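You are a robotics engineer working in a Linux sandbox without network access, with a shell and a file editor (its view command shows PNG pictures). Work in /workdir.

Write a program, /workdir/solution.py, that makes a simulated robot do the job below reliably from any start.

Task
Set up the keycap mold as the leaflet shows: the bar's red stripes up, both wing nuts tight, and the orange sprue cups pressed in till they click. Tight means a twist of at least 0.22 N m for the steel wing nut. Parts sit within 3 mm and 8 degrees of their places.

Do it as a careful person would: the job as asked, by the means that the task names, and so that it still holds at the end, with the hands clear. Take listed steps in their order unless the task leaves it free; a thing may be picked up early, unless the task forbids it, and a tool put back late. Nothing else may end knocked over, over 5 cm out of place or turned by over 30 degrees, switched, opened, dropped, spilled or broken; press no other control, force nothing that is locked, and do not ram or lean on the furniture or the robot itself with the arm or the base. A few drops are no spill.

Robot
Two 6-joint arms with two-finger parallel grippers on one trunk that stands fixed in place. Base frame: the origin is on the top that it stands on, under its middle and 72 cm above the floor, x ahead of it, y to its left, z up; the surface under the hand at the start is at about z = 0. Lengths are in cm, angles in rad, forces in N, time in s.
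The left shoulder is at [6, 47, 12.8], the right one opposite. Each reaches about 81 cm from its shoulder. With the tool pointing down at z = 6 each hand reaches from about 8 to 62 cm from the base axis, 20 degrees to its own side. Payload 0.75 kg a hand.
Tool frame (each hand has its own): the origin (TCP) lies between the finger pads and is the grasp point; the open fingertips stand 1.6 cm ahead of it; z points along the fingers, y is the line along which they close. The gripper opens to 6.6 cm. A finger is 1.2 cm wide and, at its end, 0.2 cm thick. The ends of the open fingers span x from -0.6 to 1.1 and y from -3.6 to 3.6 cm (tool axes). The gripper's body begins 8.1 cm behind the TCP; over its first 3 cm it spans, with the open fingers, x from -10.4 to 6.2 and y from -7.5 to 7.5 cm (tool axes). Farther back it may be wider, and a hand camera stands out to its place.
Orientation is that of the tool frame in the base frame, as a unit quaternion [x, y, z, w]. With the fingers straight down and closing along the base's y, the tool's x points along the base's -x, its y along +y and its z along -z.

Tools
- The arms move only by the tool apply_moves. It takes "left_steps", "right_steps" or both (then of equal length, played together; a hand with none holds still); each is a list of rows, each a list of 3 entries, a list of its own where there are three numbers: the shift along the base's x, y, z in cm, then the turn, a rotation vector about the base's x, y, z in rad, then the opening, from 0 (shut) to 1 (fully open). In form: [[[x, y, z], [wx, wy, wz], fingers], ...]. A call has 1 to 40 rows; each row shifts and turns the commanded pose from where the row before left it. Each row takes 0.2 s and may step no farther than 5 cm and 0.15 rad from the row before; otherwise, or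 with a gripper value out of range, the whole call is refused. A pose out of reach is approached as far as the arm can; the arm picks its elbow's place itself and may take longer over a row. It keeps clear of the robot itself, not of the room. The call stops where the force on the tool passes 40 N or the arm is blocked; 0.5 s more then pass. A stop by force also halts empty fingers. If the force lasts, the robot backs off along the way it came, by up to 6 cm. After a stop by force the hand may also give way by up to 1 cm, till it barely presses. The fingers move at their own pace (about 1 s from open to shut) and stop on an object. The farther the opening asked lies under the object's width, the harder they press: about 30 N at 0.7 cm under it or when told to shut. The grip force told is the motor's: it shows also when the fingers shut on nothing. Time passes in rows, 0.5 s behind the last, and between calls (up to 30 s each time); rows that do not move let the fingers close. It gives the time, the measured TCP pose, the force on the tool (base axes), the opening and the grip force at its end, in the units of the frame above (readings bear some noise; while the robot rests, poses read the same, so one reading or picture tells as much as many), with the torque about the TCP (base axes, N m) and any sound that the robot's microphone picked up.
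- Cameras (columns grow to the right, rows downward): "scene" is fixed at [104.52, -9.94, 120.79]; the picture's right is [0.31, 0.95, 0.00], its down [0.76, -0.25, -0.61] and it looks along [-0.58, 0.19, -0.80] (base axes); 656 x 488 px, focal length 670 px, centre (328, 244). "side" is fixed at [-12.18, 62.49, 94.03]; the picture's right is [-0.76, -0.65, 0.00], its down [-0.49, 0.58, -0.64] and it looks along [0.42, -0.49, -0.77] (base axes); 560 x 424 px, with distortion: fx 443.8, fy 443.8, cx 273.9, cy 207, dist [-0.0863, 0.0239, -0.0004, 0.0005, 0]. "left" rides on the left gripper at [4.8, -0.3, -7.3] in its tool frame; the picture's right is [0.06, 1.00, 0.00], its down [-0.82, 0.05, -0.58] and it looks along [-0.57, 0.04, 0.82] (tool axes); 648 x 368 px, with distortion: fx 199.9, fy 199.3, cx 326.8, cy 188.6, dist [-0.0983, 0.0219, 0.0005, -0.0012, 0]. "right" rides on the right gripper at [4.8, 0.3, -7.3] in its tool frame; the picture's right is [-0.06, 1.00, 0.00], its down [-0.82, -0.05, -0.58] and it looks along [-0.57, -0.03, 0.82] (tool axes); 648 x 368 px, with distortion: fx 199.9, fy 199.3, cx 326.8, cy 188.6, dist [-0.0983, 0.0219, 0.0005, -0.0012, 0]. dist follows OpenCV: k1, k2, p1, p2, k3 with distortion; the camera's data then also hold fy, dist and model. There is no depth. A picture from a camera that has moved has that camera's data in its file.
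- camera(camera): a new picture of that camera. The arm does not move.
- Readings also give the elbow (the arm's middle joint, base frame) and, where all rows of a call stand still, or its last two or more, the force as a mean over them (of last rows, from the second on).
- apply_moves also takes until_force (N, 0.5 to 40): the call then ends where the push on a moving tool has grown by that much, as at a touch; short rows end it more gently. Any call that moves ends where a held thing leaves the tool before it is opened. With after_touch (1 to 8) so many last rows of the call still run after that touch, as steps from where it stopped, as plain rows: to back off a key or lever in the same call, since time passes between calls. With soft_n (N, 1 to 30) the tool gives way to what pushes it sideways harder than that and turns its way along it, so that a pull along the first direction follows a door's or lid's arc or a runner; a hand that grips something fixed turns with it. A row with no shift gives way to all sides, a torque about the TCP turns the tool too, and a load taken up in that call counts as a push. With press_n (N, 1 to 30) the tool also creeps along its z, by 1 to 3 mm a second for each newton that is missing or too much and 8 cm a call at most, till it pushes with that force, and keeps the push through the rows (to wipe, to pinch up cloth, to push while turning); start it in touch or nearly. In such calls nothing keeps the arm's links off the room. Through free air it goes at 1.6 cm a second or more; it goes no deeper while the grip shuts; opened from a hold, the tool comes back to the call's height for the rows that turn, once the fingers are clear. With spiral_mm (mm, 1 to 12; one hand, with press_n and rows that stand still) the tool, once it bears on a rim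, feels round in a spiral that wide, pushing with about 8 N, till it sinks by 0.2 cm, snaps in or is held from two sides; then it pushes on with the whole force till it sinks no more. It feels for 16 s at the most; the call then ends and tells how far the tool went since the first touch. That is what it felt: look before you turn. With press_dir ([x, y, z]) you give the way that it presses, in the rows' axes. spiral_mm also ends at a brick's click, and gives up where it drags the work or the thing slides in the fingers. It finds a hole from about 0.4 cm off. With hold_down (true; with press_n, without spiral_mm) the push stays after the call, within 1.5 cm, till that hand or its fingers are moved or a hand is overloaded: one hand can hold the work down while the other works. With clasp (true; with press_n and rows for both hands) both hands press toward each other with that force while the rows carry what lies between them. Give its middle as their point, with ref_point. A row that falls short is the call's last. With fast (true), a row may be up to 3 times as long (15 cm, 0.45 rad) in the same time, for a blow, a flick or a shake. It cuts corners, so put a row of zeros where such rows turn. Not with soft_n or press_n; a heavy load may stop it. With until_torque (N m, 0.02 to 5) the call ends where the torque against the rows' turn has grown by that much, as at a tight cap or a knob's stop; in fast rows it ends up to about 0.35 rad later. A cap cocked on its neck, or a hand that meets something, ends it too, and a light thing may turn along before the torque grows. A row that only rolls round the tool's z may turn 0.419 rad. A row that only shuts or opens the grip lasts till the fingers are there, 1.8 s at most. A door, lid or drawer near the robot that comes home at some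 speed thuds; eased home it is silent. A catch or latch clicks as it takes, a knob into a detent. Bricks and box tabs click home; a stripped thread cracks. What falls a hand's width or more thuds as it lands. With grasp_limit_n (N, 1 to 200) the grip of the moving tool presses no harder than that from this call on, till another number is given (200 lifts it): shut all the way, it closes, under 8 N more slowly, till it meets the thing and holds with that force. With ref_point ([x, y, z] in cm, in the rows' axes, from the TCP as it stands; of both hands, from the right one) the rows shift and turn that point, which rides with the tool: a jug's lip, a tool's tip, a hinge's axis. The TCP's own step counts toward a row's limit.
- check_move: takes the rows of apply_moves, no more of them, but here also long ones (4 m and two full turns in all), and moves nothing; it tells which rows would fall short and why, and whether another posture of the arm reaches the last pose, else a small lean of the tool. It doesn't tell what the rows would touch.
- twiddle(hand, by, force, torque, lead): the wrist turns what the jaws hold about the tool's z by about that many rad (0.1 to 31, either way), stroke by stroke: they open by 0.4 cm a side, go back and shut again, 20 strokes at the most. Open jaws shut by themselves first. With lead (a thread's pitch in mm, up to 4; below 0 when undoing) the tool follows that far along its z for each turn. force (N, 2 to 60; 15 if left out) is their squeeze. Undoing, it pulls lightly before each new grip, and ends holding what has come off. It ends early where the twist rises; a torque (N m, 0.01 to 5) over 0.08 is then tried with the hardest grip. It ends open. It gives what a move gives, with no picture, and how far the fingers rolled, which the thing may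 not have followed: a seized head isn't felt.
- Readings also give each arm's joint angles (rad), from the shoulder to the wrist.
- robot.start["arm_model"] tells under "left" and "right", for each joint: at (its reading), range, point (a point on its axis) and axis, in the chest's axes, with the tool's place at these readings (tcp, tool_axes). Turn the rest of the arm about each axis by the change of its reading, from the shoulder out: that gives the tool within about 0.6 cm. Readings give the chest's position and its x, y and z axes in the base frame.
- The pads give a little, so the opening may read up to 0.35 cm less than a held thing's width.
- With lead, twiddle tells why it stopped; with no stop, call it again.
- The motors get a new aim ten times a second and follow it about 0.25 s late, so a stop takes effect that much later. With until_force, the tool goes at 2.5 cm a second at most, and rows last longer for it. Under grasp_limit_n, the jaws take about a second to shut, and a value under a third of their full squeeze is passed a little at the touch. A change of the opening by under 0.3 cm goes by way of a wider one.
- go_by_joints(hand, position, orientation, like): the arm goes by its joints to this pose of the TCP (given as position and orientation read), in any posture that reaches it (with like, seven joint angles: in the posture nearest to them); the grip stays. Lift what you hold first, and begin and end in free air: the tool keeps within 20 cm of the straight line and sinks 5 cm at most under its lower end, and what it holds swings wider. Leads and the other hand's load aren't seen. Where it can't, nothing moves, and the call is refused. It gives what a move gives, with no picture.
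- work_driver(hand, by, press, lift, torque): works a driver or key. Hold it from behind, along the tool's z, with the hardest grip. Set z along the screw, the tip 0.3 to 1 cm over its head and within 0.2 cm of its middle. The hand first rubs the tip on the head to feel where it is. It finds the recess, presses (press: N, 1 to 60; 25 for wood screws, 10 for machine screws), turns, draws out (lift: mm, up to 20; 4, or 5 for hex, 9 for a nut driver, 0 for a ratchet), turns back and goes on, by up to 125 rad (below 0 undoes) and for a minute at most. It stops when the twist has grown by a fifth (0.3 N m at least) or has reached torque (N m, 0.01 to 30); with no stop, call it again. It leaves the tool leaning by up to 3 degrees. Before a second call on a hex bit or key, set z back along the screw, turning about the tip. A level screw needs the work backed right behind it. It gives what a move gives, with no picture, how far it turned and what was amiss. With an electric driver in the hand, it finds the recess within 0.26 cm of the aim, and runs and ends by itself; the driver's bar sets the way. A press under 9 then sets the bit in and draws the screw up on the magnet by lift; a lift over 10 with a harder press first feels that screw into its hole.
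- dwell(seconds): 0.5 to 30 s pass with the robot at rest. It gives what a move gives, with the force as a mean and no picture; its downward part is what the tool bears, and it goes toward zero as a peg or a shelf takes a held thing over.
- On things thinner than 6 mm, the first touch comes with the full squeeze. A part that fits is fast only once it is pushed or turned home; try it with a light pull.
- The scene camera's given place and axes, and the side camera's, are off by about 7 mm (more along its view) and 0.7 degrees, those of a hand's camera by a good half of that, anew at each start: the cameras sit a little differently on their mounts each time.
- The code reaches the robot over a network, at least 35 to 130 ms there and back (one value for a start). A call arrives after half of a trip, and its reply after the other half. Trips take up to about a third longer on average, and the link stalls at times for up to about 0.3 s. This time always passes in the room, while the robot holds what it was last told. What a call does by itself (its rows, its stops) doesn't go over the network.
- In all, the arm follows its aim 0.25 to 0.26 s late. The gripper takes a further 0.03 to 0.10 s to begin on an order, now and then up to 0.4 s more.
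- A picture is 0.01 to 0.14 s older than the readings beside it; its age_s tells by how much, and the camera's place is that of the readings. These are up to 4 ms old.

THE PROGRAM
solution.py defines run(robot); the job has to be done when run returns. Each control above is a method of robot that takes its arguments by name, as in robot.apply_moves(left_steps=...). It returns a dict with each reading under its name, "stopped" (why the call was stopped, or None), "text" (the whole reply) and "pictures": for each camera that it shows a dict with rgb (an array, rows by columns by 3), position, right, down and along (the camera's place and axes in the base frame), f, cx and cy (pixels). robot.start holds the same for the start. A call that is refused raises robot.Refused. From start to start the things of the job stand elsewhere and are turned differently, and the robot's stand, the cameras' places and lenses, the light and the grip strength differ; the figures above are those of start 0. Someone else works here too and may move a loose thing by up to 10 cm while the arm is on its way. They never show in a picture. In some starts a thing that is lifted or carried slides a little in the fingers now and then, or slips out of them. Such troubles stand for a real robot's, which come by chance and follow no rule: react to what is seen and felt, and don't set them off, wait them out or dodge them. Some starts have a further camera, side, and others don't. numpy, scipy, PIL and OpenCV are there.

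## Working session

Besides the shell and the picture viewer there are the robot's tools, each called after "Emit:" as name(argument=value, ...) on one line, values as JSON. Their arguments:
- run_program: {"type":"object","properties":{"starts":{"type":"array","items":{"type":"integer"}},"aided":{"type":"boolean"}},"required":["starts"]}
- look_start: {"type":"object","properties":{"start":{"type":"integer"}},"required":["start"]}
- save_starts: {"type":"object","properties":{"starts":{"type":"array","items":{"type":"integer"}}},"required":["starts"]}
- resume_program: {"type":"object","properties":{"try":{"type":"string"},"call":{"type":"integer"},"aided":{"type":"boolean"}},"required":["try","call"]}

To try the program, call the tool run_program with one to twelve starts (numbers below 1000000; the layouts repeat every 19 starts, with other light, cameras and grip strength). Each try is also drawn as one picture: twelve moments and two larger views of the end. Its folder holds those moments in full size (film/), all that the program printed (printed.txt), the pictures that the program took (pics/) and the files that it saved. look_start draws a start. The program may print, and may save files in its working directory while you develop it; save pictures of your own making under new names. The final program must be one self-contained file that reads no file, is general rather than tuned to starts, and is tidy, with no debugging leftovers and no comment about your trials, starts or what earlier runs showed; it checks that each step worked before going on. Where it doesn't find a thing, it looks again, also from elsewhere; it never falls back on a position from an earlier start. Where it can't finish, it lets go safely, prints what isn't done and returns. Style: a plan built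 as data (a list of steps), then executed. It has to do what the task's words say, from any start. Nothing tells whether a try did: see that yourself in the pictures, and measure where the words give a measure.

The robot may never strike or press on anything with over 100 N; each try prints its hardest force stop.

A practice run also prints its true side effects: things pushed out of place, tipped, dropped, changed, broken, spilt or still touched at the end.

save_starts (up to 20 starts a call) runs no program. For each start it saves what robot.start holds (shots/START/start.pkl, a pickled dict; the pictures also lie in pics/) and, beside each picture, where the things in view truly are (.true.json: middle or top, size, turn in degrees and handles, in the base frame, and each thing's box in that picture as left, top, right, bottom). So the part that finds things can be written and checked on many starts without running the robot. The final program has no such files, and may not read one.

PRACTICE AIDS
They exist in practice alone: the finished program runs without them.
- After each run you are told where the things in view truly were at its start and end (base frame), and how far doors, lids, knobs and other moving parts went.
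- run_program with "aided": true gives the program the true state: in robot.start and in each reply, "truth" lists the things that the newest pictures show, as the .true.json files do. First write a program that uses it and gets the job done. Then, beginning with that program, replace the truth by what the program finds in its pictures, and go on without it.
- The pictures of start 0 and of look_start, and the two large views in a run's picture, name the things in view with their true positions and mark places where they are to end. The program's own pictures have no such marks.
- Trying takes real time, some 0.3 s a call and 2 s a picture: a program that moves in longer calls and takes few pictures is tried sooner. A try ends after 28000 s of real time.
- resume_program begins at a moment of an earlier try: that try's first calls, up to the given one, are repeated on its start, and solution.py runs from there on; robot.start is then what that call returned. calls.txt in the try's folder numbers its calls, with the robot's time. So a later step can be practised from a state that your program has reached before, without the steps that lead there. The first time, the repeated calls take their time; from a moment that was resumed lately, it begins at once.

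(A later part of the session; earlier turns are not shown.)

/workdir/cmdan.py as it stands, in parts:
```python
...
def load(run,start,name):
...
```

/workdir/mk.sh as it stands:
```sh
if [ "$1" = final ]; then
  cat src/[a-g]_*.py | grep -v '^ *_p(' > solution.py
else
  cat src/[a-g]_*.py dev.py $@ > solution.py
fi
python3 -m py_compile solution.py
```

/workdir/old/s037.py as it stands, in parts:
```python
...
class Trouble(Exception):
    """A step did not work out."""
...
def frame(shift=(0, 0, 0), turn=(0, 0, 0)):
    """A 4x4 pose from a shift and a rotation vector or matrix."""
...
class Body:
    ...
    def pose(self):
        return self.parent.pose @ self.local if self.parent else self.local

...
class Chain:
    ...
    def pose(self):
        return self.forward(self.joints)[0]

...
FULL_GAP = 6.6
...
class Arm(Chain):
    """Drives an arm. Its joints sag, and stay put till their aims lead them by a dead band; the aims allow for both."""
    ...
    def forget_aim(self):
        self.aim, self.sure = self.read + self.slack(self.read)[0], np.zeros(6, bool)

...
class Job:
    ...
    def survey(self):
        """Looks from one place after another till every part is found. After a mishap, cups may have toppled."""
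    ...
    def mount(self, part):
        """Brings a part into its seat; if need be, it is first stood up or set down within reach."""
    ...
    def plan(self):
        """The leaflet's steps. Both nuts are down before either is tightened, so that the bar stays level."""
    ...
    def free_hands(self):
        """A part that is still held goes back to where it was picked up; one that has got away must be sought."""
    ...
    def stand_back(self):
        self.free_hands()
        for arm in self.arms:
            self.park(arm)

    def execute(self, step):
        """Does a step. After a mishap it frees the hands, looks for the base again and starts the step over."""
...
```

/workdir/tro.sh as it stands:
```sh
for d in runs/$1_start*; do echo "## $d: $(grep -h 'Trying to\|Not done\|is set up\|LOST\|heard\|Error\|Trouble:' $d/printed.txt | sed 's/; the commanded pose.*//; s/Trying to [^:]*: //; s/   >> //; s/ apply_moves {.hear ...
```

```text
                                                                                                                                                                                                                                                                                                                                                                                                                                                                                                                                                                                                                                                                                                                                                                                                                                                                                                                                                                                                                                                                                                                                                                                                                                                                                                                                                                                                                                                                                        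                                                                                                                                                                                                                                                                                                                                                                                                                                                                                                                                                                                                                                                                                                                                                                                                                                                                                                                                                                                                                                                                                                  real 1807

start 62: the program ran to its end; ended at 743 s after 634 calls; force stops 0; side effects: none; picture: runs/037_start62/film.png
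truly, at the start (base frame, cm): pink mold block middle [22.2, 20.5, 2.0], turned -86.0 degrees; small mold core middle [29.7, -25.5, 1.7], turned -93.0 degrees; teal mold block middle [26.2, 29.0, 2.0], turned -89.0 degrees; large mold core middle [21.7, -18.5, 1.7], turned -89.0 degrees; yellow mold block middle [30.2, 22.5, 2.0], turned -87.0 degrees; medium mold core middle [29.2, -17.5, 1.7], turned -91.0 degrees; mold clamp bar middle [18.7, 1.5, 2.3], turned -90.0 degrees; steel wing nut middle [38.2, 24.5, 1.9], turned -90.0 degrees; steel wing nut middle [38.2, 31.5, 1.9], turned -90.0 degrees; sprue cup middle [38.2, -22.5, 2.0], turned -90.0 degrees; sprue cup middle [38.2, -27.8, 2.0], turned -90.0 degrees; sprue cup middle [38.2, -33.1, 2.0], turned -90.0 degrees; mold clamp base middle [27.2, 1.5, 4.3], turned -90.0 degrees; keycap mold board middle [30.7, 1.5, 1.0], turned -90.0 degrees; yellow tray middle [27.2, -50.5, 1.5], turned -90.0 degrees; keycap mold leaflet middle [58.4, 43.6, 13.3], turned -89.0 degrees
truly, at the end (base frame, cm): pink mold block middle [27.2, 7.5, 3.2], turned -90.0 degrees; small mold core middle [27.2, 7.5, 4.5], turned -90.0 degrees; teal mold block middle [27.2, 1.6, 3.2], turned -90.0 degrees; large mold core middle [27.2, 1.5, 4.5], turned -90.0 degrees; yellow mold block middle [27.1, -4.5, 3.2], turned -90.0 degrees; medium mold core middle [27.2, -4.5, 4.5], turned -90.0 degrees; mold clamp bar middle [27.2, 1.4, 5.7], turned -90.0 degrees; steel wing nut middle [27.2, -9.7, 7.0], turned -171.0 degrees; steel wing nut middle [27.3, 12.7, 7.0], turned 120.0 degrees; sprue cup middle [27.2, -4.6, 6.5], turned -106.0 degrees; sprue cup middle [27.2, 7.4, 6.5], turned -38.0 degrees; sprue cup middle [27.2, 1.4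, 6.5], turned -99.0 degrees; yellow tray middle [27.2, -50.5, 1.5], turned -90.0 degrees; keycap mold leaflet middle [58.4, 43.6, 13.3], turned -89.0 degrees; mold clamp base middle [27.2, 1.5, 4.3], turned -90.0 degrees; keycap mold board middle [30.7, 1.5, 1.0], turned -90.0 degrees
                                                                                                                                                                                                                                                                                                                                                                                                                                                                                                                                                                                                                                                                                                                                                                                                                                                                                                                                                                                                                                                                                                                                                                                                                                                                                                                                                                                                                                                                                                                                                                                                                                                                                                                                                                                                                                                                                                                                                                                                                                                                                                                                                                                                 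                                                                                                                                                                                                                                                                                                                                                                                         real 1648

start 63: the program ran to its end; ended at 733 s after 633 calls; force stops 0; side effects: none; picture: runs/037_start63/film.png
truly, at the start (base frame, cm): pink mold block middle [22.2, 20.5, 2.0], turned -86.0 degrees; small mold core middle [29.7, -25.5, 1.7], turned -93.0 degrees; teal mold block middle [26.2, 29.0, 2.0], turned -89.0 degrees; large mold core middle [21.7, -18.5, 1.7], turned -89.0 degrees; yellow mold block middle [30.2, 22.5, 2.0], turned -87.0 degrees; medium mold core middle [29.2, -17.5, 1.7], turned -91.0 degrees; mold clamp bar middle [18.7, 1.5, 2.3], turned -90.0 degrees; steel wing nut middle [38.2, 24.5, 1.9], turned -90.0 degrees; steel wing nut middle [38.2, 31.5, 1.9], turned -90.0 degrees; sprue cup middle [38.2, -22.5, 2.0], turned -90.0 degrees; sprue cup middle [38.2, -27.8, 2.0], turned -90.0 degrees; sprue cup middle [38.2, -33.1, 2.0], turned -90.0 degrees; mold clamp base middle [27.2, 1.5, 4.3], turned -90.0 degrees; keycap mold board middle [30.7, 1.5, 1.0], turned -90.0 degrees; yellow tray middle [27.2, -50.5, 1.5], turned -90.0 degrees; keycap mold leaflet middle [58.1, 40.0, 13.3], turned -90.0 degrees
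truly, at the end (base frame, cm): pink mold block middle [27.2, 7.6, 3.2], turned -90.0 degrees; small mold core middle [27.2, 7.5, 4.5], turned -90.0 degrees; teal mold block middle [27.2, 1.5, 3.2], turned -90.0 degrees; large mold core middle [27.2, 1.5, 4.5], turned -90.0 degrees; yellow mold block middle [27.1, -4.4, 3.2], turned -90.0 degrees; medium mold core middle [27.2, -4.4, 4.5], turned -90.0 degrees; mold clamp bar middle [27.2, 1.5, 5.7], turned -90.0 degrees; steel wing nut middle [27.2, -9.7, 7.0], turned -158.0 degrees; steel wing nut middle [27.2, 12.7, 7.0], turned 122.0 degrees; sprue cup middle [27.2, 7.5, 6.5], turned -87.0 degrees; sprue cup middle [27.2, 1.5, 6.5], turned -113.0 degrees; sprue cup middle [27.2, -4.5, 6.5], turned -96.0 degrees; yellow tray middle [27.2, -50.5, 1.5], turned -90.0 degrees; keycap mold leaflet middle [58.1, 40.0, 13.3], turned -90.0 degrees; mold clamp base middle [27.2, 1.5, 4.3], turned -90.0 degrees; keycap mold board middle [30.7, 1.5, 1.0], turned -90.0 degrees
                                                                                                                                                                                                                                                                                                                                                                                                                                                                                                                                                                                                                                                                                                                                                                                                                                                                                                                                                                                                                                                                                                                                                                                                                                                                                                                                                                                                                  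                                                                                                                                                                                                                                                                                                                                                                                                                                                                                                                                                                                                                                                                                                                                                                                                                                                                                                                                                                                                                                                                                                                                                                        real 1557

start 64: the program ran to its end; ended at 796 s after 706 calls; force stops 0; side effects: none; picture: runs/037_start64/film.png
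truly, at the start (base frame, cm): pink mold block middle [22.2, 20.5, 2.0], turned -86.0 degrees; small mold core middle [29.7, -25.5, 1.7], turned -93.0 degrees; teal mold block middle [26.2, 29.0, 2.0], turned -89.0 degrees; large mold core middle [21.7, -18.5, 1.7], turned -89.0 degrees; yellow mold block middle [30.2, 22.5, 2.0], turned -87.0 degrees; medium mold core middle [29.2, -17.5, 1.7], turned -91.0 degrees; mold clamp bar middle [18.7, 1.5, 2.3], turned -90.0 degrees; steel wing nut middle [38.2, 24.5, 1.9], turned -90.0 degrees; steel wing nut middle [38.2, 31.5, 1.9], turned -90.0 degrees; sprue cup middle [38.2, -22.5, 2.0], turned -90.0 degrees; sprue cup middle [38.2, -27.8, 2.0], turned -90.0 degrees; sprue cup middle [38.2, -33.1, 2.0], turned -90.0 degrees; mold clamp base middle [27.2, 1.5, 4.3], turned -90.0 degrees; keycap mold board middle [30.7, 1.5, 1.0], turned -90.0 degrees; yellow tray middle [27.2, -50.5, 1.5], turned -90.0 degrees
truly, at the end (base frame, cm): pink mold block middle [27.2, 7.5, 3.2], turned -90.0 degrees; small mold core middle [27.1, 7.5, 4.5], turned -90.0 degrees; teal mold block middle [27.2, 1.5, 3.2], turned -90.0 degrees; large mold core middle [27.2, 1.6, 4.5], turned -90.0 degrees; yellow mold block middle [27.2, -4.5, 3.2], turned -90.0 degrees; medium mold core middle [27.2, -4.4, 4.5], turned -90.0 degrees; mold clamp bar middle [27.2, 1.4, 5.7], turned -90.0 degrees; steel wing nut middle [27.1, -9.7, 7.0], turned 8.0 degrees; steel wing nut middle [27.3, 12.7, 7.0], turned 120.0 degrees; sprue cup middle [27.2, 7.4, 6.5], turned -3.0 degrees; sprue cup middle [27.2, 1.4, 6.5], turned -77.0 degrees; sprue cup middle [27.2, -4.6, 6.5], turned -82.0 degrees; yellow tray middle [27.2, -50.5, 1.5], turned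 -90.0 degrees; mold clamp base middle [27.2, 1.5, 4.3], turned -90.0 degrees; keycap mold leaflet middle [58.8, 45.6, 13.3], turned -90.0 degrees; keycap mold board middle [30.7, 1.5, 1.0], turned -90.0 degrees
                                                                                                                                                                                                                                                                                                                                                                                                                                                                                                                                                                                                                                                                                                                                                                                                                                                                                                                                                                                                                                                                                                                                                                                                                                                                                                                                                                                                                                                                                                                                                                                                                                                                                                                                                                                                                                                                                                                                                                                                                                                                                                                                                                                                                                                                            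                                                                                                                                                                                                                                                                                                              real 1758

start 65: the program ran to its end; ended at 828 s after 686 calls; force stops 0; side effects: none; picture: runs/037_start65/film.png
truly, at the start (base frame, cm): pink mold block middle [22.2, 20.5, 2.0], turned -86.0 degrees; small mold core middle [29.7, -25.5, 1.7], turned -93.0 degrees; teal mold block middle [26.2, 29.0, 2.0], turned -89.0 degrees; large mold core middle [21.7, -18.5, 1.7], turned -89.0 degrees; yellow mold block middle [30.2, 22.5, 2.0], turned -87.0 degrees; medium mold core middle [29.2, -17.5, 1.7], turned -91.0 degrees; mold clamp bar middle [18.7, 1.5, 2.3], turned -90.0 degrees; steel wing nut middle [38.2, 24.5, 1.9], turned -90.0 degrees; steel wing nut middle [38.2, 31.5, 1.9], turned -90.0 degrees; sprue cup middle [38.2, -22.5, 2.0], turned -90.0 degrees; sprue cup middle [38.2, -27.8, 2.0], turned -90.0 degrees; sprue cup middle [38.2, -33.1, 2.0], turned -90.0 degrees; mold clamp base middle [27.2, 1.5, 4.3], turned -90.0 degrees; keycap mold board middle [30.7, 1.5, 1.0], turned -90.0 degrees; yellow tray middle [27.2, -50.5, 1.5], turned -90.0 degrees
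truly, at the end (base frame, cm): pink mold block middle [27.2, 7.5, 3.2], turned -90.0 degrees; small mold core middle [27.2, 7.4, 4.5], turned -90.0 degrees; teal mold block middle [27.2, 1.5, 3.2], turned -90.0 degrees; large mold core middle [27.1, 1.5, 4.5], turned -90.0 degrees; yellow mold block middle [27.2, -4.5, 3.2], turned -90.0 degrees; medium mold core middle [27.1, -4.5, 4.5], turned -90.0 degrees; mold clamp bar middle [27.2, 1.5, 5.7], turned -90.0 degrees; steel wing nut middle [27.3, 12.7, 7.0], turned 116.0 degrees; steel wing nut middle [27.1, -9.7, 7.0], turned -172.0 degrees; sprue cup middle [27.2, 7.5, 6.5], turned -56.0 degrees; sprue cup middle [27.2, 1.5, 6.5], turned -72.0 degrees; sprue cup middle [27.2, -4.5, 6.5], turned -105.0 degrees; yellow tray middle [27.2, -50.5, 1.5], turned -90.0 degrees; keycap mold leaflet middle [58.6, 45.9, 13.3], turned -89.0 degrees; mold clamp base middle [27.2, 1.5, 4.3], turned -90.0 degrees; keycap mold board middle [30.7, 1.5, 1.0], turned -90.0 degrees
                                                                                                                                                                                                                                                                                                                                                                                                                                                                                                                                                                                                                                                                                                                                                                                                                                                                                                                                                                                                                                                                                                                                                                                                                                                                                                                                                                                                                  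                                                                                                                                                                                                                                                                                                                                                                                                                                                                                                                                                                                                                                                                                                                                                                                                                                                                                                                                                                                                                                                                                                                                                                        real 1835
```

```bash
cd /workdir; sh tro.sh 037; python3 tw.py 037
```

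```text
## runs/037_start54: 623 'snap'}|658 'snap'}|675 'snap'}|The mold is set up.|
## runs/037_start55: 618 'snap'}|637 'snap'}|662 'snap'}|The mold is set up.|
## runs/037_start56: 621 'snap'}|641 'snap'}|659 'snap'}|The mold is set up.|
## runs/037_start57: 597 'snap'}|614 'snap'}|631 'snap'}|The mold is set up.|
## runs/037_start58: 612 'snap'}|633 'snap'}|656 'snap'}|The mold is set up.|
## runs/037_start59: the wing nut 1 is not where it was|609 'snap'}|632 'snap'}|659 'snap'}|The mold is set up.|
## runs/037_start60: 621 'snap'}|646 'snap'}|670 'snap'}|The mold is set up.|
## runs/037_start61: the pink block is not where it was|643 'snap'}|664 'snap'}|687 'snap'}|The mold is set up.|
## runs/037_start62: 591 'snap'}|612 'snap'}|629 'snap'}|The mold is set up.|
## runs/037_start63: the teal block is not where it was|586 'snap'}|601 'snap'}|628 'snap'}|The mold is set up.|
## runs/037_start64: 644 'snap'}|671 'snap'}|701 'snap'}|The mold is set up.|
## runs/037_start65: 636 'snap'}|656 'snap'}|681 'snap'}|The mold is set up.|
## runs/037_start54  r1 ..........5.52 h5.18  r2 ..........5.46 5.53 h5.28 
  t2 n108 5.54> 6.20 6.25 6.27 6.29 >6.33 T64,70,54 F4 off0.26 z0.60 g1.97 h5.07 
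  t1 n79 5.52> 5.56 5.71 5.78 5.86 >5.96 T56,51,54 F3 off0.20 z0.44 g2.00 h5.16 
  t2 n12 6.30> 6.32 6.32 6.33 6.33 >6.33 T93,85,99 F2 off0.25 z0.59 g1.97 h5.19
## runs/037_start55  r1 ..........5.53 h5.18  r2 ..........5.47 5.54 h5.21 
  t2 n98 5.55> 6.20 6.22 6.26 6.30 >6.30 T59,56,54 F3 off0.26 z0.44 g1.97 h5.09 
  t1 n85 5.53> 5.55 5.73 5.81 5.89 >6.00 T59,54,56 F4 off0.25 z0.66 g2.03 h5.11 
  t2 n11 6.28> 6.29 6.29 6.30 6.30 >6.30 T84,87,75 F2 off0.18 z0.56 g1.97 h5.2
## runs/037_start56  r1 ..........5.51 h5.15  r2 ..........5.48 5.53 h5.29 
  t2 n108 5.53> 6.20 6.24 6.26 6.28 >6.32 T65,61,57 F3 off0.30 z0.49 g1.97 h5.01 
  t1 n78 5.51> 5.52 5.67 5.75 5.85 >5.98 T62,54,55 F3 off0.21 z0.56 g2.00 h5.11 
  t2 n12 6.30> 6.32 6.32 6.32 6.32 >6.32 T86,74,74 F2 off0.22 z0.50 g1.97 h5.18
## runs/037_start57  r1 ..........5.54 h5.15  r2 ..........5.48 5.55 h5.26 
  t2 n100 5.55> 6.19 6.25 6.26 6.29 >6.32 T62,56,50 F4 off0.26 z0.63 g1.98 h5.01 
  t1 n81 5.52> 5.54 5.70 5.82 5.89 >5.98 T55,52,52 F3 off0.25 z0.45 g1.96 h5.14 
  t2 n10 6.29> 6.30 6.30 6.30 6.30 >6.31 T62,66,59 F2 off0.15 z0.54 g2.02 h5.09
## runs/037_start58  r1 ..........5.52 h5.14  r2 ..........5.48 5.55 h5.27 
  t2 n103 5.54> 6.21 6.23 6.27 6.29 >6.32 T61,60,59 F4 off0.22 z0.65 g2.00 h5.08 
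  t1 n75 5.51> 5.53 5.72 5.79 5.89 >5.95 T52,49,51 F4 off0.22 z0.59 g1.98 h5.15 
  t2 n11 6.29> 6.31 6.32 6.32 6.32 >6.32 T55,75,63 F2 off0.25 z0.59 g1.96 h5.18
## runs/037_start59  r1 ..........5.54 h5.22  r2 ..........5.48 5.53 h5.3 
  t2 n113 5.53> 6.21 6.22 6.26 6.27 >6.33 T68,67,61 F4 off0.23 z0.53 g1.94 h5.03 
  t1 n63 5.53> 5.59 5.70 5.77 5.89 >5.92 T55,51,51 F3 off0.24 z0.60 g2.00 h5.11 
  t2 n11 6.30> 6.32 6.32 6.32 6.32 >6.32 T99,96,78 F2 off0.16 z0.38 g2.03 h5.14
## runs/037_start60  r1 ..........5.52 h5.17  r2 ..........5.48 5.55 h5.27 
  t2 n102 5.54> 6.18 6.24 6.26 6.30 >6.30 T53,48,55 F3 off0.26 z0.46 g1.95 h5.14 
  t1 n84 5.51> 5.53 5.71 5.81 5.89 >6.01 T55,54,54 F4 off0.27 z0.38 g2.03 h5.1 
  t2 n11 6.28> 6.30 6.30 6.31 6.31 >6.31 T48,66,52 F2 off0.21 z0.65 g2.02 h5.17
## runs/037_start61  r1 ..........5.51 h5.16  r2 ..........5.48 5.55 h5.26 
  t2 n107 5.55> 6.21 6.24 6.26 6.28 >6.33 T60,56,62 F3 off0.21 z0.41 g1.98 h5.05 
  t1 n76 5.51> 5.52 5.63 5.78 5.88 >5.96 T56,53,56 F3 off0.19 z0.57 g1.98 h5.12 
  t2 n12 6.30> 6.32 6.32 6.32 6.32 >6.33 T109,96,100 F2 off0.21 z0.59 g2.01 h5.17
## runs/037_start62  r1 ..........5.52 h5.13  r2 ..........5.49 5.53 h5.27 
  t2 n105 5.52> 6.19 6.23 6.26 6.30 >6.32 T57,54,56 F4 off0.23 z0.54 g1.97 h5.07 
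  t1 n87 5.52> 5.54 5.68 5.79 5.88 >5.99 T59,59,48 F3 off0.21 z0.61 g2.02 h5.11 
  t2 n10 6.29> 6.30 6.31 6.31 6.31 >6.31 T63,54,75 F2 off0.16 z0.50 g1.97 h5.12
## runs/037_start63  r1 ..........5.53 h5.21  r2 ..........5.47 5.54 h5.27 
  t2 n100 5.55> 6.19 6.24 6.26 6.27 >6.31 T61,54,55 F4 off0.22 z0.51 g1.95 h5.07 
  t1 n74 5.53> 5.62 5.72 5.82 5.87 >5.96 T56,50,52 F3 off0.25 z0.61 g1.52 h5.16 
  t2 n11 6.29> 6.30 6.30 6.31 6.31 >6.31 T90,79,83 F3 off0.20 z0.59 g2.03 h5.11
## runs/037_start64  r1 ..........5.52 h5.19  r2 ..........5.47 5.54 h5.31 
  t2 n104 5.54> 6.21 6.24 6.26 6.28 >6.32 T60,60,56 F4 off0.21 z0.64 g1.98 h5.03 
  t1 n92 5.53> 5.57 5.65 5.82 5.91 >6.00 T57,56,54 F4 off0.23 z0.34 g1.98 h5.09 
  t2 n11 6.29> 6.31 6.31 6.31 6.31 >6.31 T55,66,61 F2 off0.21 z0.64 g2.01 h5.14
## runs/037_start65  r1 ..........5.52 h5.12  r2 ..........5.47 5.55 h5.25 
  t2 n106 5.55> 6.22 6.25 6.26 6.29 >6.33 T60,62,54 F3 off0.26 z0.56 g1.98 h5.08 
  t1 n89 5.51> 5.56 5.67 5.80 5.89 >6.00 T61,52,60 F4 off0.31 z0.61 g2.01 h5.1 
  t2 n11 6.30> 6.32 6.32 6.32 6.32 >6.33 T82,85,75 F1 off0.23 z0.59 g2.04 h5.18
```

```bash
cd /workdir && cat > slips.py <<'E'
import pickle,glob,numpy as np,sys
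for d in sorted(glob.glob('runs/*')):
    try: log=pickle.load(open(d+'/dev.pkl','rb'))[0]
    except Exception: continue
    for h in ('left','right'):
        prev=None
        for i,(n,k,r) in enumerate(log):
            if h+'_grip_width' not in r: continue
            w=r[h+'_grip_width']
            if prev is not None:
                pw,pf,pp,pt,pc=prev; rows=k.get(h+'_steps'); c=rows[-1][2] if rows else pc
                if pf>8 and pw>1.5 and pw-w>0.5 and pc is not None and abs(c-pc)<1e-6:
                    print(d,i+1,n,h,'width',pw,'->',w,'force',pf,'from',pp,'to',r[h+'_position'],'rows',len(rows or []),'t',pt,r.get('t'),r.get('heard'),str(r.get('stopped'))[:90])
            else: c=None
            rows=k.get(h+'_steps')
            prev=(w,r[h+'_grip_force'],r[h+'_position'],r.get('t'),rows[-1][2] if rows else c)
E
python3 slips.py; ls runs | wc -l; grep -h '   held' runs/037_*/printed.txt runs/030_*/printed.txt runs/027_*/printed.txt | python3 -c "
import sys,numpy as np
a=np.array([[float(x) for x in l.split('[')[1].strip(']\n').split()] for l in sys.stdin]); print(len(a),a.std(0).round(3)); print(a[(abs(a)>(0.35,.2,.45,.08,.12,.1)).any(1)])"
```

```text
runs/008_start3 121 apply_moves left width 2.99 -> 1.82 force 23.5 from [18.59, 1.27, 4.07] to [26.03, 1.38, 10.82] rows 9 t 159.7 161.9 None stopped in row 8 (left hand): the held thing left the tool; the commanded pose is now the 
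runs/008_start4 203 apply_moves right width 3.48 -> 2.44 force 32.7 from [27.48, -9.93, 8.73] to [27.82, -10.32, 8.76] rows 8 t 245.0 245.9 None stopped in row 2 (right hand): the torque grew by the amount asked; the commanded pose is 
runs/008_start6 220 apply_moves right width 3.47 -> 2.42 force 33.6 from [26.93, -9.83, 9.0] to [27.21, -10.17, 9.01] rows 8 t 276.9 277.8 None stopped in row 2 (right hand): the torque grew by the amount asked; the commanded pose is 
runs/009_start1 372 apply_moves left width 3.28 -> 2.18 force 28.8 from [26.99, 11.98, 8.3] to [27.01, 12.2, 8.3] rows 1 t 460.9 462.1 None stopped in row 1 (left hand): the held thing left the tool; the commanded pose is now the 
runs/009_start10 379 apply_moves left width 3.32 -> 2.5 force 31.2 from [27.23, 13.11, 8.59] to [27.0, 12.73, 8.61] rows 1 t 494.9 495.9 None None
runs/009_start3 400 apply_moves left width 3.38 -> 2.65 force 23.2 from [27.07, 12.66, 8.67] to [26.91, 12.25, 8.68] rows 1 t 488.4 489.2 None None
runs/009_start3 430 apply_moves left width 3.43 -> 2.71 force 23.9 from [27.02, 12.66, 8.66] to [26.94, 12.28, 8.66] rows 1 t 527.9 528.6 None None
runs/009_start3 412 apply_moves right width 3.4 -> 2.83 force 23.7 from [26.76, -9.08, 8.09] to [27.06, -8.93, 8.11] rows 1 t 505.3 506.1 None None
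runs/009_start5 442 apply_moves left width 3.37 -> 2.48 force 32.4 from [26.87, 11.81, 8.36] to [26.63, 11.51, 8.38] rows 1 t 519.6 520.3 None None
runs/009_start6 390 apply_moves right width 3.24 -> 2.57 force 28.1 from [26.95, -9.55, 8.26] to [26.78, -9.66, 8.25] rows 1 t 490.0 491.3 None None
runs/036_start47 30 apply_moves left width 2.97 -> 1.76 force 31.2 from [18.17, 7.49, 3.79] to [30.07, 0.57, 10.15] rows 15 t 194.8 197.4 None stopped in row 10 (left hand): the held thing left the tool; the commanded pose is now the
118
348 [0.079 0.012 0.105 0.008 0.017 0.007]
[[ 0.04 -0.01  1.12 -0.01  0.01  0.  ]]
```

```bash
cd /workdir && for f in runs/*/printed.txt; do python3 - $f <<'E'
import sys,numpy as np
step=''
for l in open(sys.argv[1]):
    if l.startswith('== STEP'): step=l.strip()
    if l.startswith('   held ['):
        try: a=np.array([float(x) for x in l.split('[')[1].split(']')[0].split()])
        except Exception: continue
        if len(a)==6 and (abs(a)>(0.3,.2,.35,.08,.1,.1)).any(): print(sys.argv[1][5:-12],step,a)
    if 'left the tool' in l and 'Trying' in l or 'LOST' in l: print(sys.argv[1][5:-12],l.strip()[:150])
E
done | grep -v '^00[0-7]' | head -60; ls -d runs/* | sed 's/_start.*//' | uniq -c | awk '{printf "%s:%s ", substr($2,6), $1}'
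```

```text
013_start14 Trying to tighten the wing nut 2: stopped in row 1 (left hand): the held thing left the tool; the commanded pose is now the measured one
013_start18 Trying to tighten the wing nut 1: stopped in row 1 (right hand): the held thing left the tool; the commanded pose is now the measured one
015_start33 Trying to put in the clamp bar: stopped in row 8 (left hand): the held thing left the tool; the commanded pose is now the measured one
027_start36 Trying to tighten the wing nut 2: stopped in row 1 (left hand): the held thing left the tool; the commanded pose is now the measured one
027_start40 Trying to tighten the wing nut 1: stopped in row 1 (right hand): the held thing left the tool; the commanded pose is now the measured one
030_start51 == STEP put in the teal block call 21 [ 0.04 -0.01  1.12 -0.01  0.01  0.  ]
036_start47 LOST clamp bar from [18.04   8.51   1.797] hand [29.822  1.131  9.784] call 30
037_start54 == STEP put in the yellow block call 28 [-0.11  0.02  0.38  0.02  0.05 -0.  ]
037_start57 == STEP put in the yellow block call 32 [0.01 0.   0.38 0.01 0.04 0.  ]
002:1 003:3 004:4 005:6 006:1 007:1 008:6 009:8 011:1 012:1 013:10 014:12 015:10 016:3 017:1 018:1 019:1 020:1 021:1 022:1 023:1 024:1 025:1 026:1 027:6 028:1 029:1 030:12 031:3 032:2 033:1 034:1 035:1 036:1 037:12 
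```

```bash
cd /workdir && ls -t exp*.py | head; for f in exp2.py exp3.py exp4.py; do echo "== $f"; cat $f; done; sh tro.sh 031; sh tro.sh 032
```

```text
exp5.py
exp4.py
exp2.py
exp_nut.py
exp3.py
exp.py
== exp2.py
_N='028_start36/job_265'
_ORDER=lambda r,l: [(r,-2),(l,6.5,.8,5),(l,-1),(l,6.5,.8,5)]
== exp3.py
_plan=Job.plan
def _plan2(s):
    p=_plan(s)
    if int(round(s.robot.start['left_position'][0]*100))%2:
        k=[i for i,x in enumerate(p) if x[0].startswith('tighten')]
        p[k[0]],p[k[1]],p[k[2]]=p[k[1]],p[k[0]],p[k[1]]
    return p
Job.plan=_plan2
== exp4.py
_PAD=3000
LEAN,TIP_BACK=0.6,1.42
def _topple(j, cup, where, yaw, by=TIP_BACK):
    """practice only: lays an upright or lying cup down a quarter turn further"""
    arm=j.arms[1]; was=cup.shape
    if not isinstance(was,ToppledCup): cup.shape=ToppledCup(0,np.pi/4)
    T=ToppledCup.tipped; best=None
    for flip,a in ((np.pi,-LEAN),(0,LEAN-TIP_BACK)):
        a*=by/TIP_BACK
        grip=T(a)@frame(turn=(0,0,flip))@next(j.grips(cup))
        here,turn=max([(j.room(arm,cup,cup.pose@t@grip),t) for t in turns(cup.shape.period)],key=lambda s:s[0])
        for dy in np.arange(0,6.2,0.4):
            end=level(where,BOARD_TOP+0.14,yaw+dy)@T(by)
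            if not best and here>0 and j.room(arm,cup,end@grip)>0.05: best=grip,turn,end
    if not best: cup.shape=was; return print('no topple')
    grip,turn,end=best
    cup.put(None,cup.pose@turn,AT_REST); j.pick(arm,cup,grip); j.set_down(arm,cup,end)
    cup.shape=CUP_SHAPES[0]; cup.local=None
_sv=Job.survey
def _sv2(j):
    _sv(j); print('SURVEY',[([k for k in range(4) if CUP_SHAPES[k] is c.shape],c.pose[:2,3].round(1),round(np.degrees(yaw_of(c.pose)))) for c in j.cups if not c.parent],[t for t in _truth('cup') if t[0][2]<4])
Job.survey=_sv2
def _run(robot):
    j=_load(_JOB,robot); j.mishap=True; rng=np.random.default_rng(_SEED)
    for n,cup in enumerate(sorted(j.cups,key=lambda c:-c.pose[1,3])):
      try:
        j.survey()
        if _INV[n]==1: _topple(j,cup,(26,-26),2.6); j.survey()
        while 1:
            a=rng.uniform(0,6.3); w=np.array([38.2,-22.5])+rng.uniform(5,10)*np.array([np.cos(a),np.sin(a)])
            if w[0]<44.5 and clearance(j.world,[w],cup)[0]>3: break
        _topple(j,cup,w,rng.uniform(0,6.3),0.8 if _INV[n]==2 else TIP_BACK)
      except Exception: print(_tb.format_exc()); j.free_hands()
      j.execute(('cup',j.mount,cup))
    j.stand_back()
## runs/031_start44: ValueError: <sol.Cup object at 0x7f2171391bd0> is not in list|
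## runs/031_start45: ValueError: <sol.Cup object at 0x7f8c02795bd0> is not in list|
## runs/031_start46: ValueError: <sol.Cup object at 0x7f55dcb91bd0> is not in list|
## runs/032_start45: TypeError: cannot unpack non-iterable NoneType object|Trouble: no arm can bring the sprue cup 3 to its place|
## runs/032_start46: TypeError: cannot unpack non-iterable NoneType object|Trouble: no arm can bring the sprue cup 3 to its place|
```

```bash
cd /workdir && python3 - <<'E'
import pickle,numpy as np
np.set_printoptions(precision=2,suppress=True,linewidth=200)
for d,i in (('runs/008_start3',121),('runs/036_start47',30)):
    log=pickle.load(open(d+'/dev.pkl','rb'))[0]
    n,k,r=log[i-1]; print(d, np.cumsum([x[0] for x in k['left_steps']],0)[:,[0,2]].T)
    for n,k,r in log[i-4:i+8]:
        t=[(t['centre'],t['yaw'],t['tilt']) for t in r.get('truth',[]) if 'clamp bar' in t['name']]
        if t and n=='camera': print('  ',n,t)
E
grep -A14 'left the tool' runs/015_start33/printed.txt | cut -c1-160 | head -30; grep -A22 'STEP put in the teal block' runs/030_start51/printed.txt | cut -c1-160
```

```text
runs/008_start3 [[ 0.02 -0.03 -0.08  2.94  5.7   7.28  8.07  8.46  8.66]
 [ 3.08  5.42  7.77  6.64  6.73  6.78  6.81  6.83  6.83]]
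   camera [([18.7, 1.5, 2.3], -90.0, 0)]
runs/036_start47 [[ 0.   -0.09 -0.13  2.53  5.02  7.49  9.96 12.42 14.87 17.3  17.35 17.33 17.34 17.34 17.35]
 [ 2.98  5.37  7.76  6.89  6.96  7.04  7.12  7.2   7.29  7.38  5.47  1.87  0.93  0.46  0.23]]
   camera [([18.7, 8.5, 2.2], -90.0, 4)]
   camera [([19.6, 7.4, 2.2], -86.0, 4)]
   camera [([19.6, 7.4, 2.2], -86.0, 4)]
   camera [([19.6, 7.4, 2.2], -86.0, 4)]
Trying to put in the clamp bar: stopped in row 8 (left hand): the held thing left the tool; the commanded pose is now the measured one
Trying to tighten the wing nut 1: the wing nut 1 is not where it was
The mold is set up.
== STEP put in the teal block call 21
   pick teal block left 0.0
   [24 t44] look l base:95 bar:100 pibl:100 yebl:100 tebl:98 winu2:75
   [26 t46] look l base:94 bar:100 pibl:100 yebl:93 tebl:100 winu2:76
   miss [-0.02 -0.02 -0.08] [ 0.  -0.4  0. ]
   [29 t52] look l base:85 bar:100 tebl:100
   held [ 0.04 -0.01  1.12 -0.01  0.01  0.  ]
   [31 t53] look l base:90 bar:100 tebl:100
   miss [-0.01  0.   -0.13] [0.2 0.1 0.1]
   [33 t55] look l base:95 bar:100 tebl:100
   down [ 0.042  0.043 -0.03  -0.001  0.007 -0.001] [-0.1, 0.6, -0.2]
   [36 t58] look l base:88 bar:100 tebl:100
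   left [-0.015  0.022 -0.132  0.003  0.02  -0.001] -0.13
== STEP put in the yellow block call 36
   pick yellow block left 8.0
   [38 t62] look l base:97 pibl:89 yebl:77 winu1:67
   [40 t64] look l base:93 pibl:100 yebl:100 winu1:68
   miss [-0.08  0.14 -0.04] [ 0.5  0.2 -0. ]
   [42 t65] look l base:93 pibl:100 yebl:100 winu1:72
   miss [ 0.09 -0.08  0.01] [ 0.1 -0.3  0.4]
   [45 t70] look l base:71 bar:100 yebl:97/4 tebl:100 coyebl:97 cotebl:95
   held [-0.07 -0.    0.26 -0.    0.05  0.  ]
   [47 t73] look l base:100 bar:100 yebl:100 tebl:100 coyebl:100
```

```bash
cd /workdir && cat > exp6.py <<'E'
_PAD=1500
_DROP={'on':None}
_send=Arm.send
def _send2(s,rows,**o):
    if _DROP['on'] and _DROP['on'][0] is s and len(rows)>4:
        k=min(_DROP['on'][1],len(rows)-2); _DROP['on']=None; g=s.gap/FULL_GAP
        rows=[[a,b,c if i<k else (s.shape.gap+0.6)/FULL_GAP] for i,(a,b,c) in enumerate(rows[:min(k+5,max(k+1,len(rows)-4))])]
        _send(s,rows,**o); s.forget_aim(); _send(s,[[[0,0,0],[0,0,0],g]])
        raise Trouble('PRACTICE DROP row %d'%k)
    return _send(s,rows,**o)
Arm.send=_send2
_ins=Job.insert
def _ins2(j,arm,part,seat):
    if not getattr(part,'dropped',0):
        part.dropped=1; _DROP['on']=(arm,int(_D['rng'].choice([1,2,2,3,3,4,5,6])))
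    return _ins(j,arm,part,seat)
Job.insert=_ins2
_sv=Job.survey
def _tr(p):
    w='core' if 'core' in p.name else 'block' if 'block' in p.name else 'nut' if 'nut' in p.name else 'cup' if 'cup' in p.name else 'clamp bar'
    return [(t['name'][:5],t['centre'],t['yaw'],t['tilt']) for t in _D['all'].values() if w in t['name']]
def _sv2(j):
    lost=[p for p in j.world.things if not p.known]; n=_D['n']
    try: _sv(j)
    finally:
        if 0<len(lost)<3:
            r=j.arms[0].robot.camera(camera='scene'); _D['all']={i:t for i,t in enumerate(r.get('truth',[]))}
            for p in lost: print('SURVEY',n,_D['n'],p.name,p.known and (p.pose[:3,3].round(1),type(p.shape).__name__),[t for t in _tr(p) if abs(t[1][0]-27.2)>.3 or t[3]>2])
Job.survey=_sv2
def _run(robot):
    _D['rng']=np.random.default_rng(int(abs(robot.start['left_position'][0]*1000+robot.start['right_position'][1]*100)))
    j=Job(robot); j.execute(('find',j.get_bearings)); ok=True
    for step in j.plan():
        if not step[0].startswith('put'): continue
        p=step[2]
        if ok:
            globals()['ATTEMPTS']=3; ok=j.execute(step)
            if not ok: print('FAILED',step[0])
        else:
            p.seat=frame((p.seat[0,3],0,p.seat[2,3]))
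            try: j.mount(p)
            except Trouble as e: print('only drop',e)
            try: j.free_hands(); j.survey()
            except Trouble as e: print('FAILED',e)
        try: j.free_hands()
        except Trouble: pass
        j.world.things[:]=[t for t in j.world.things if t.known]
    j.stand_back()
E
sh mk.sh exp6.py; cp old/s037.py old/s038.py
```

```text
(no output)
```

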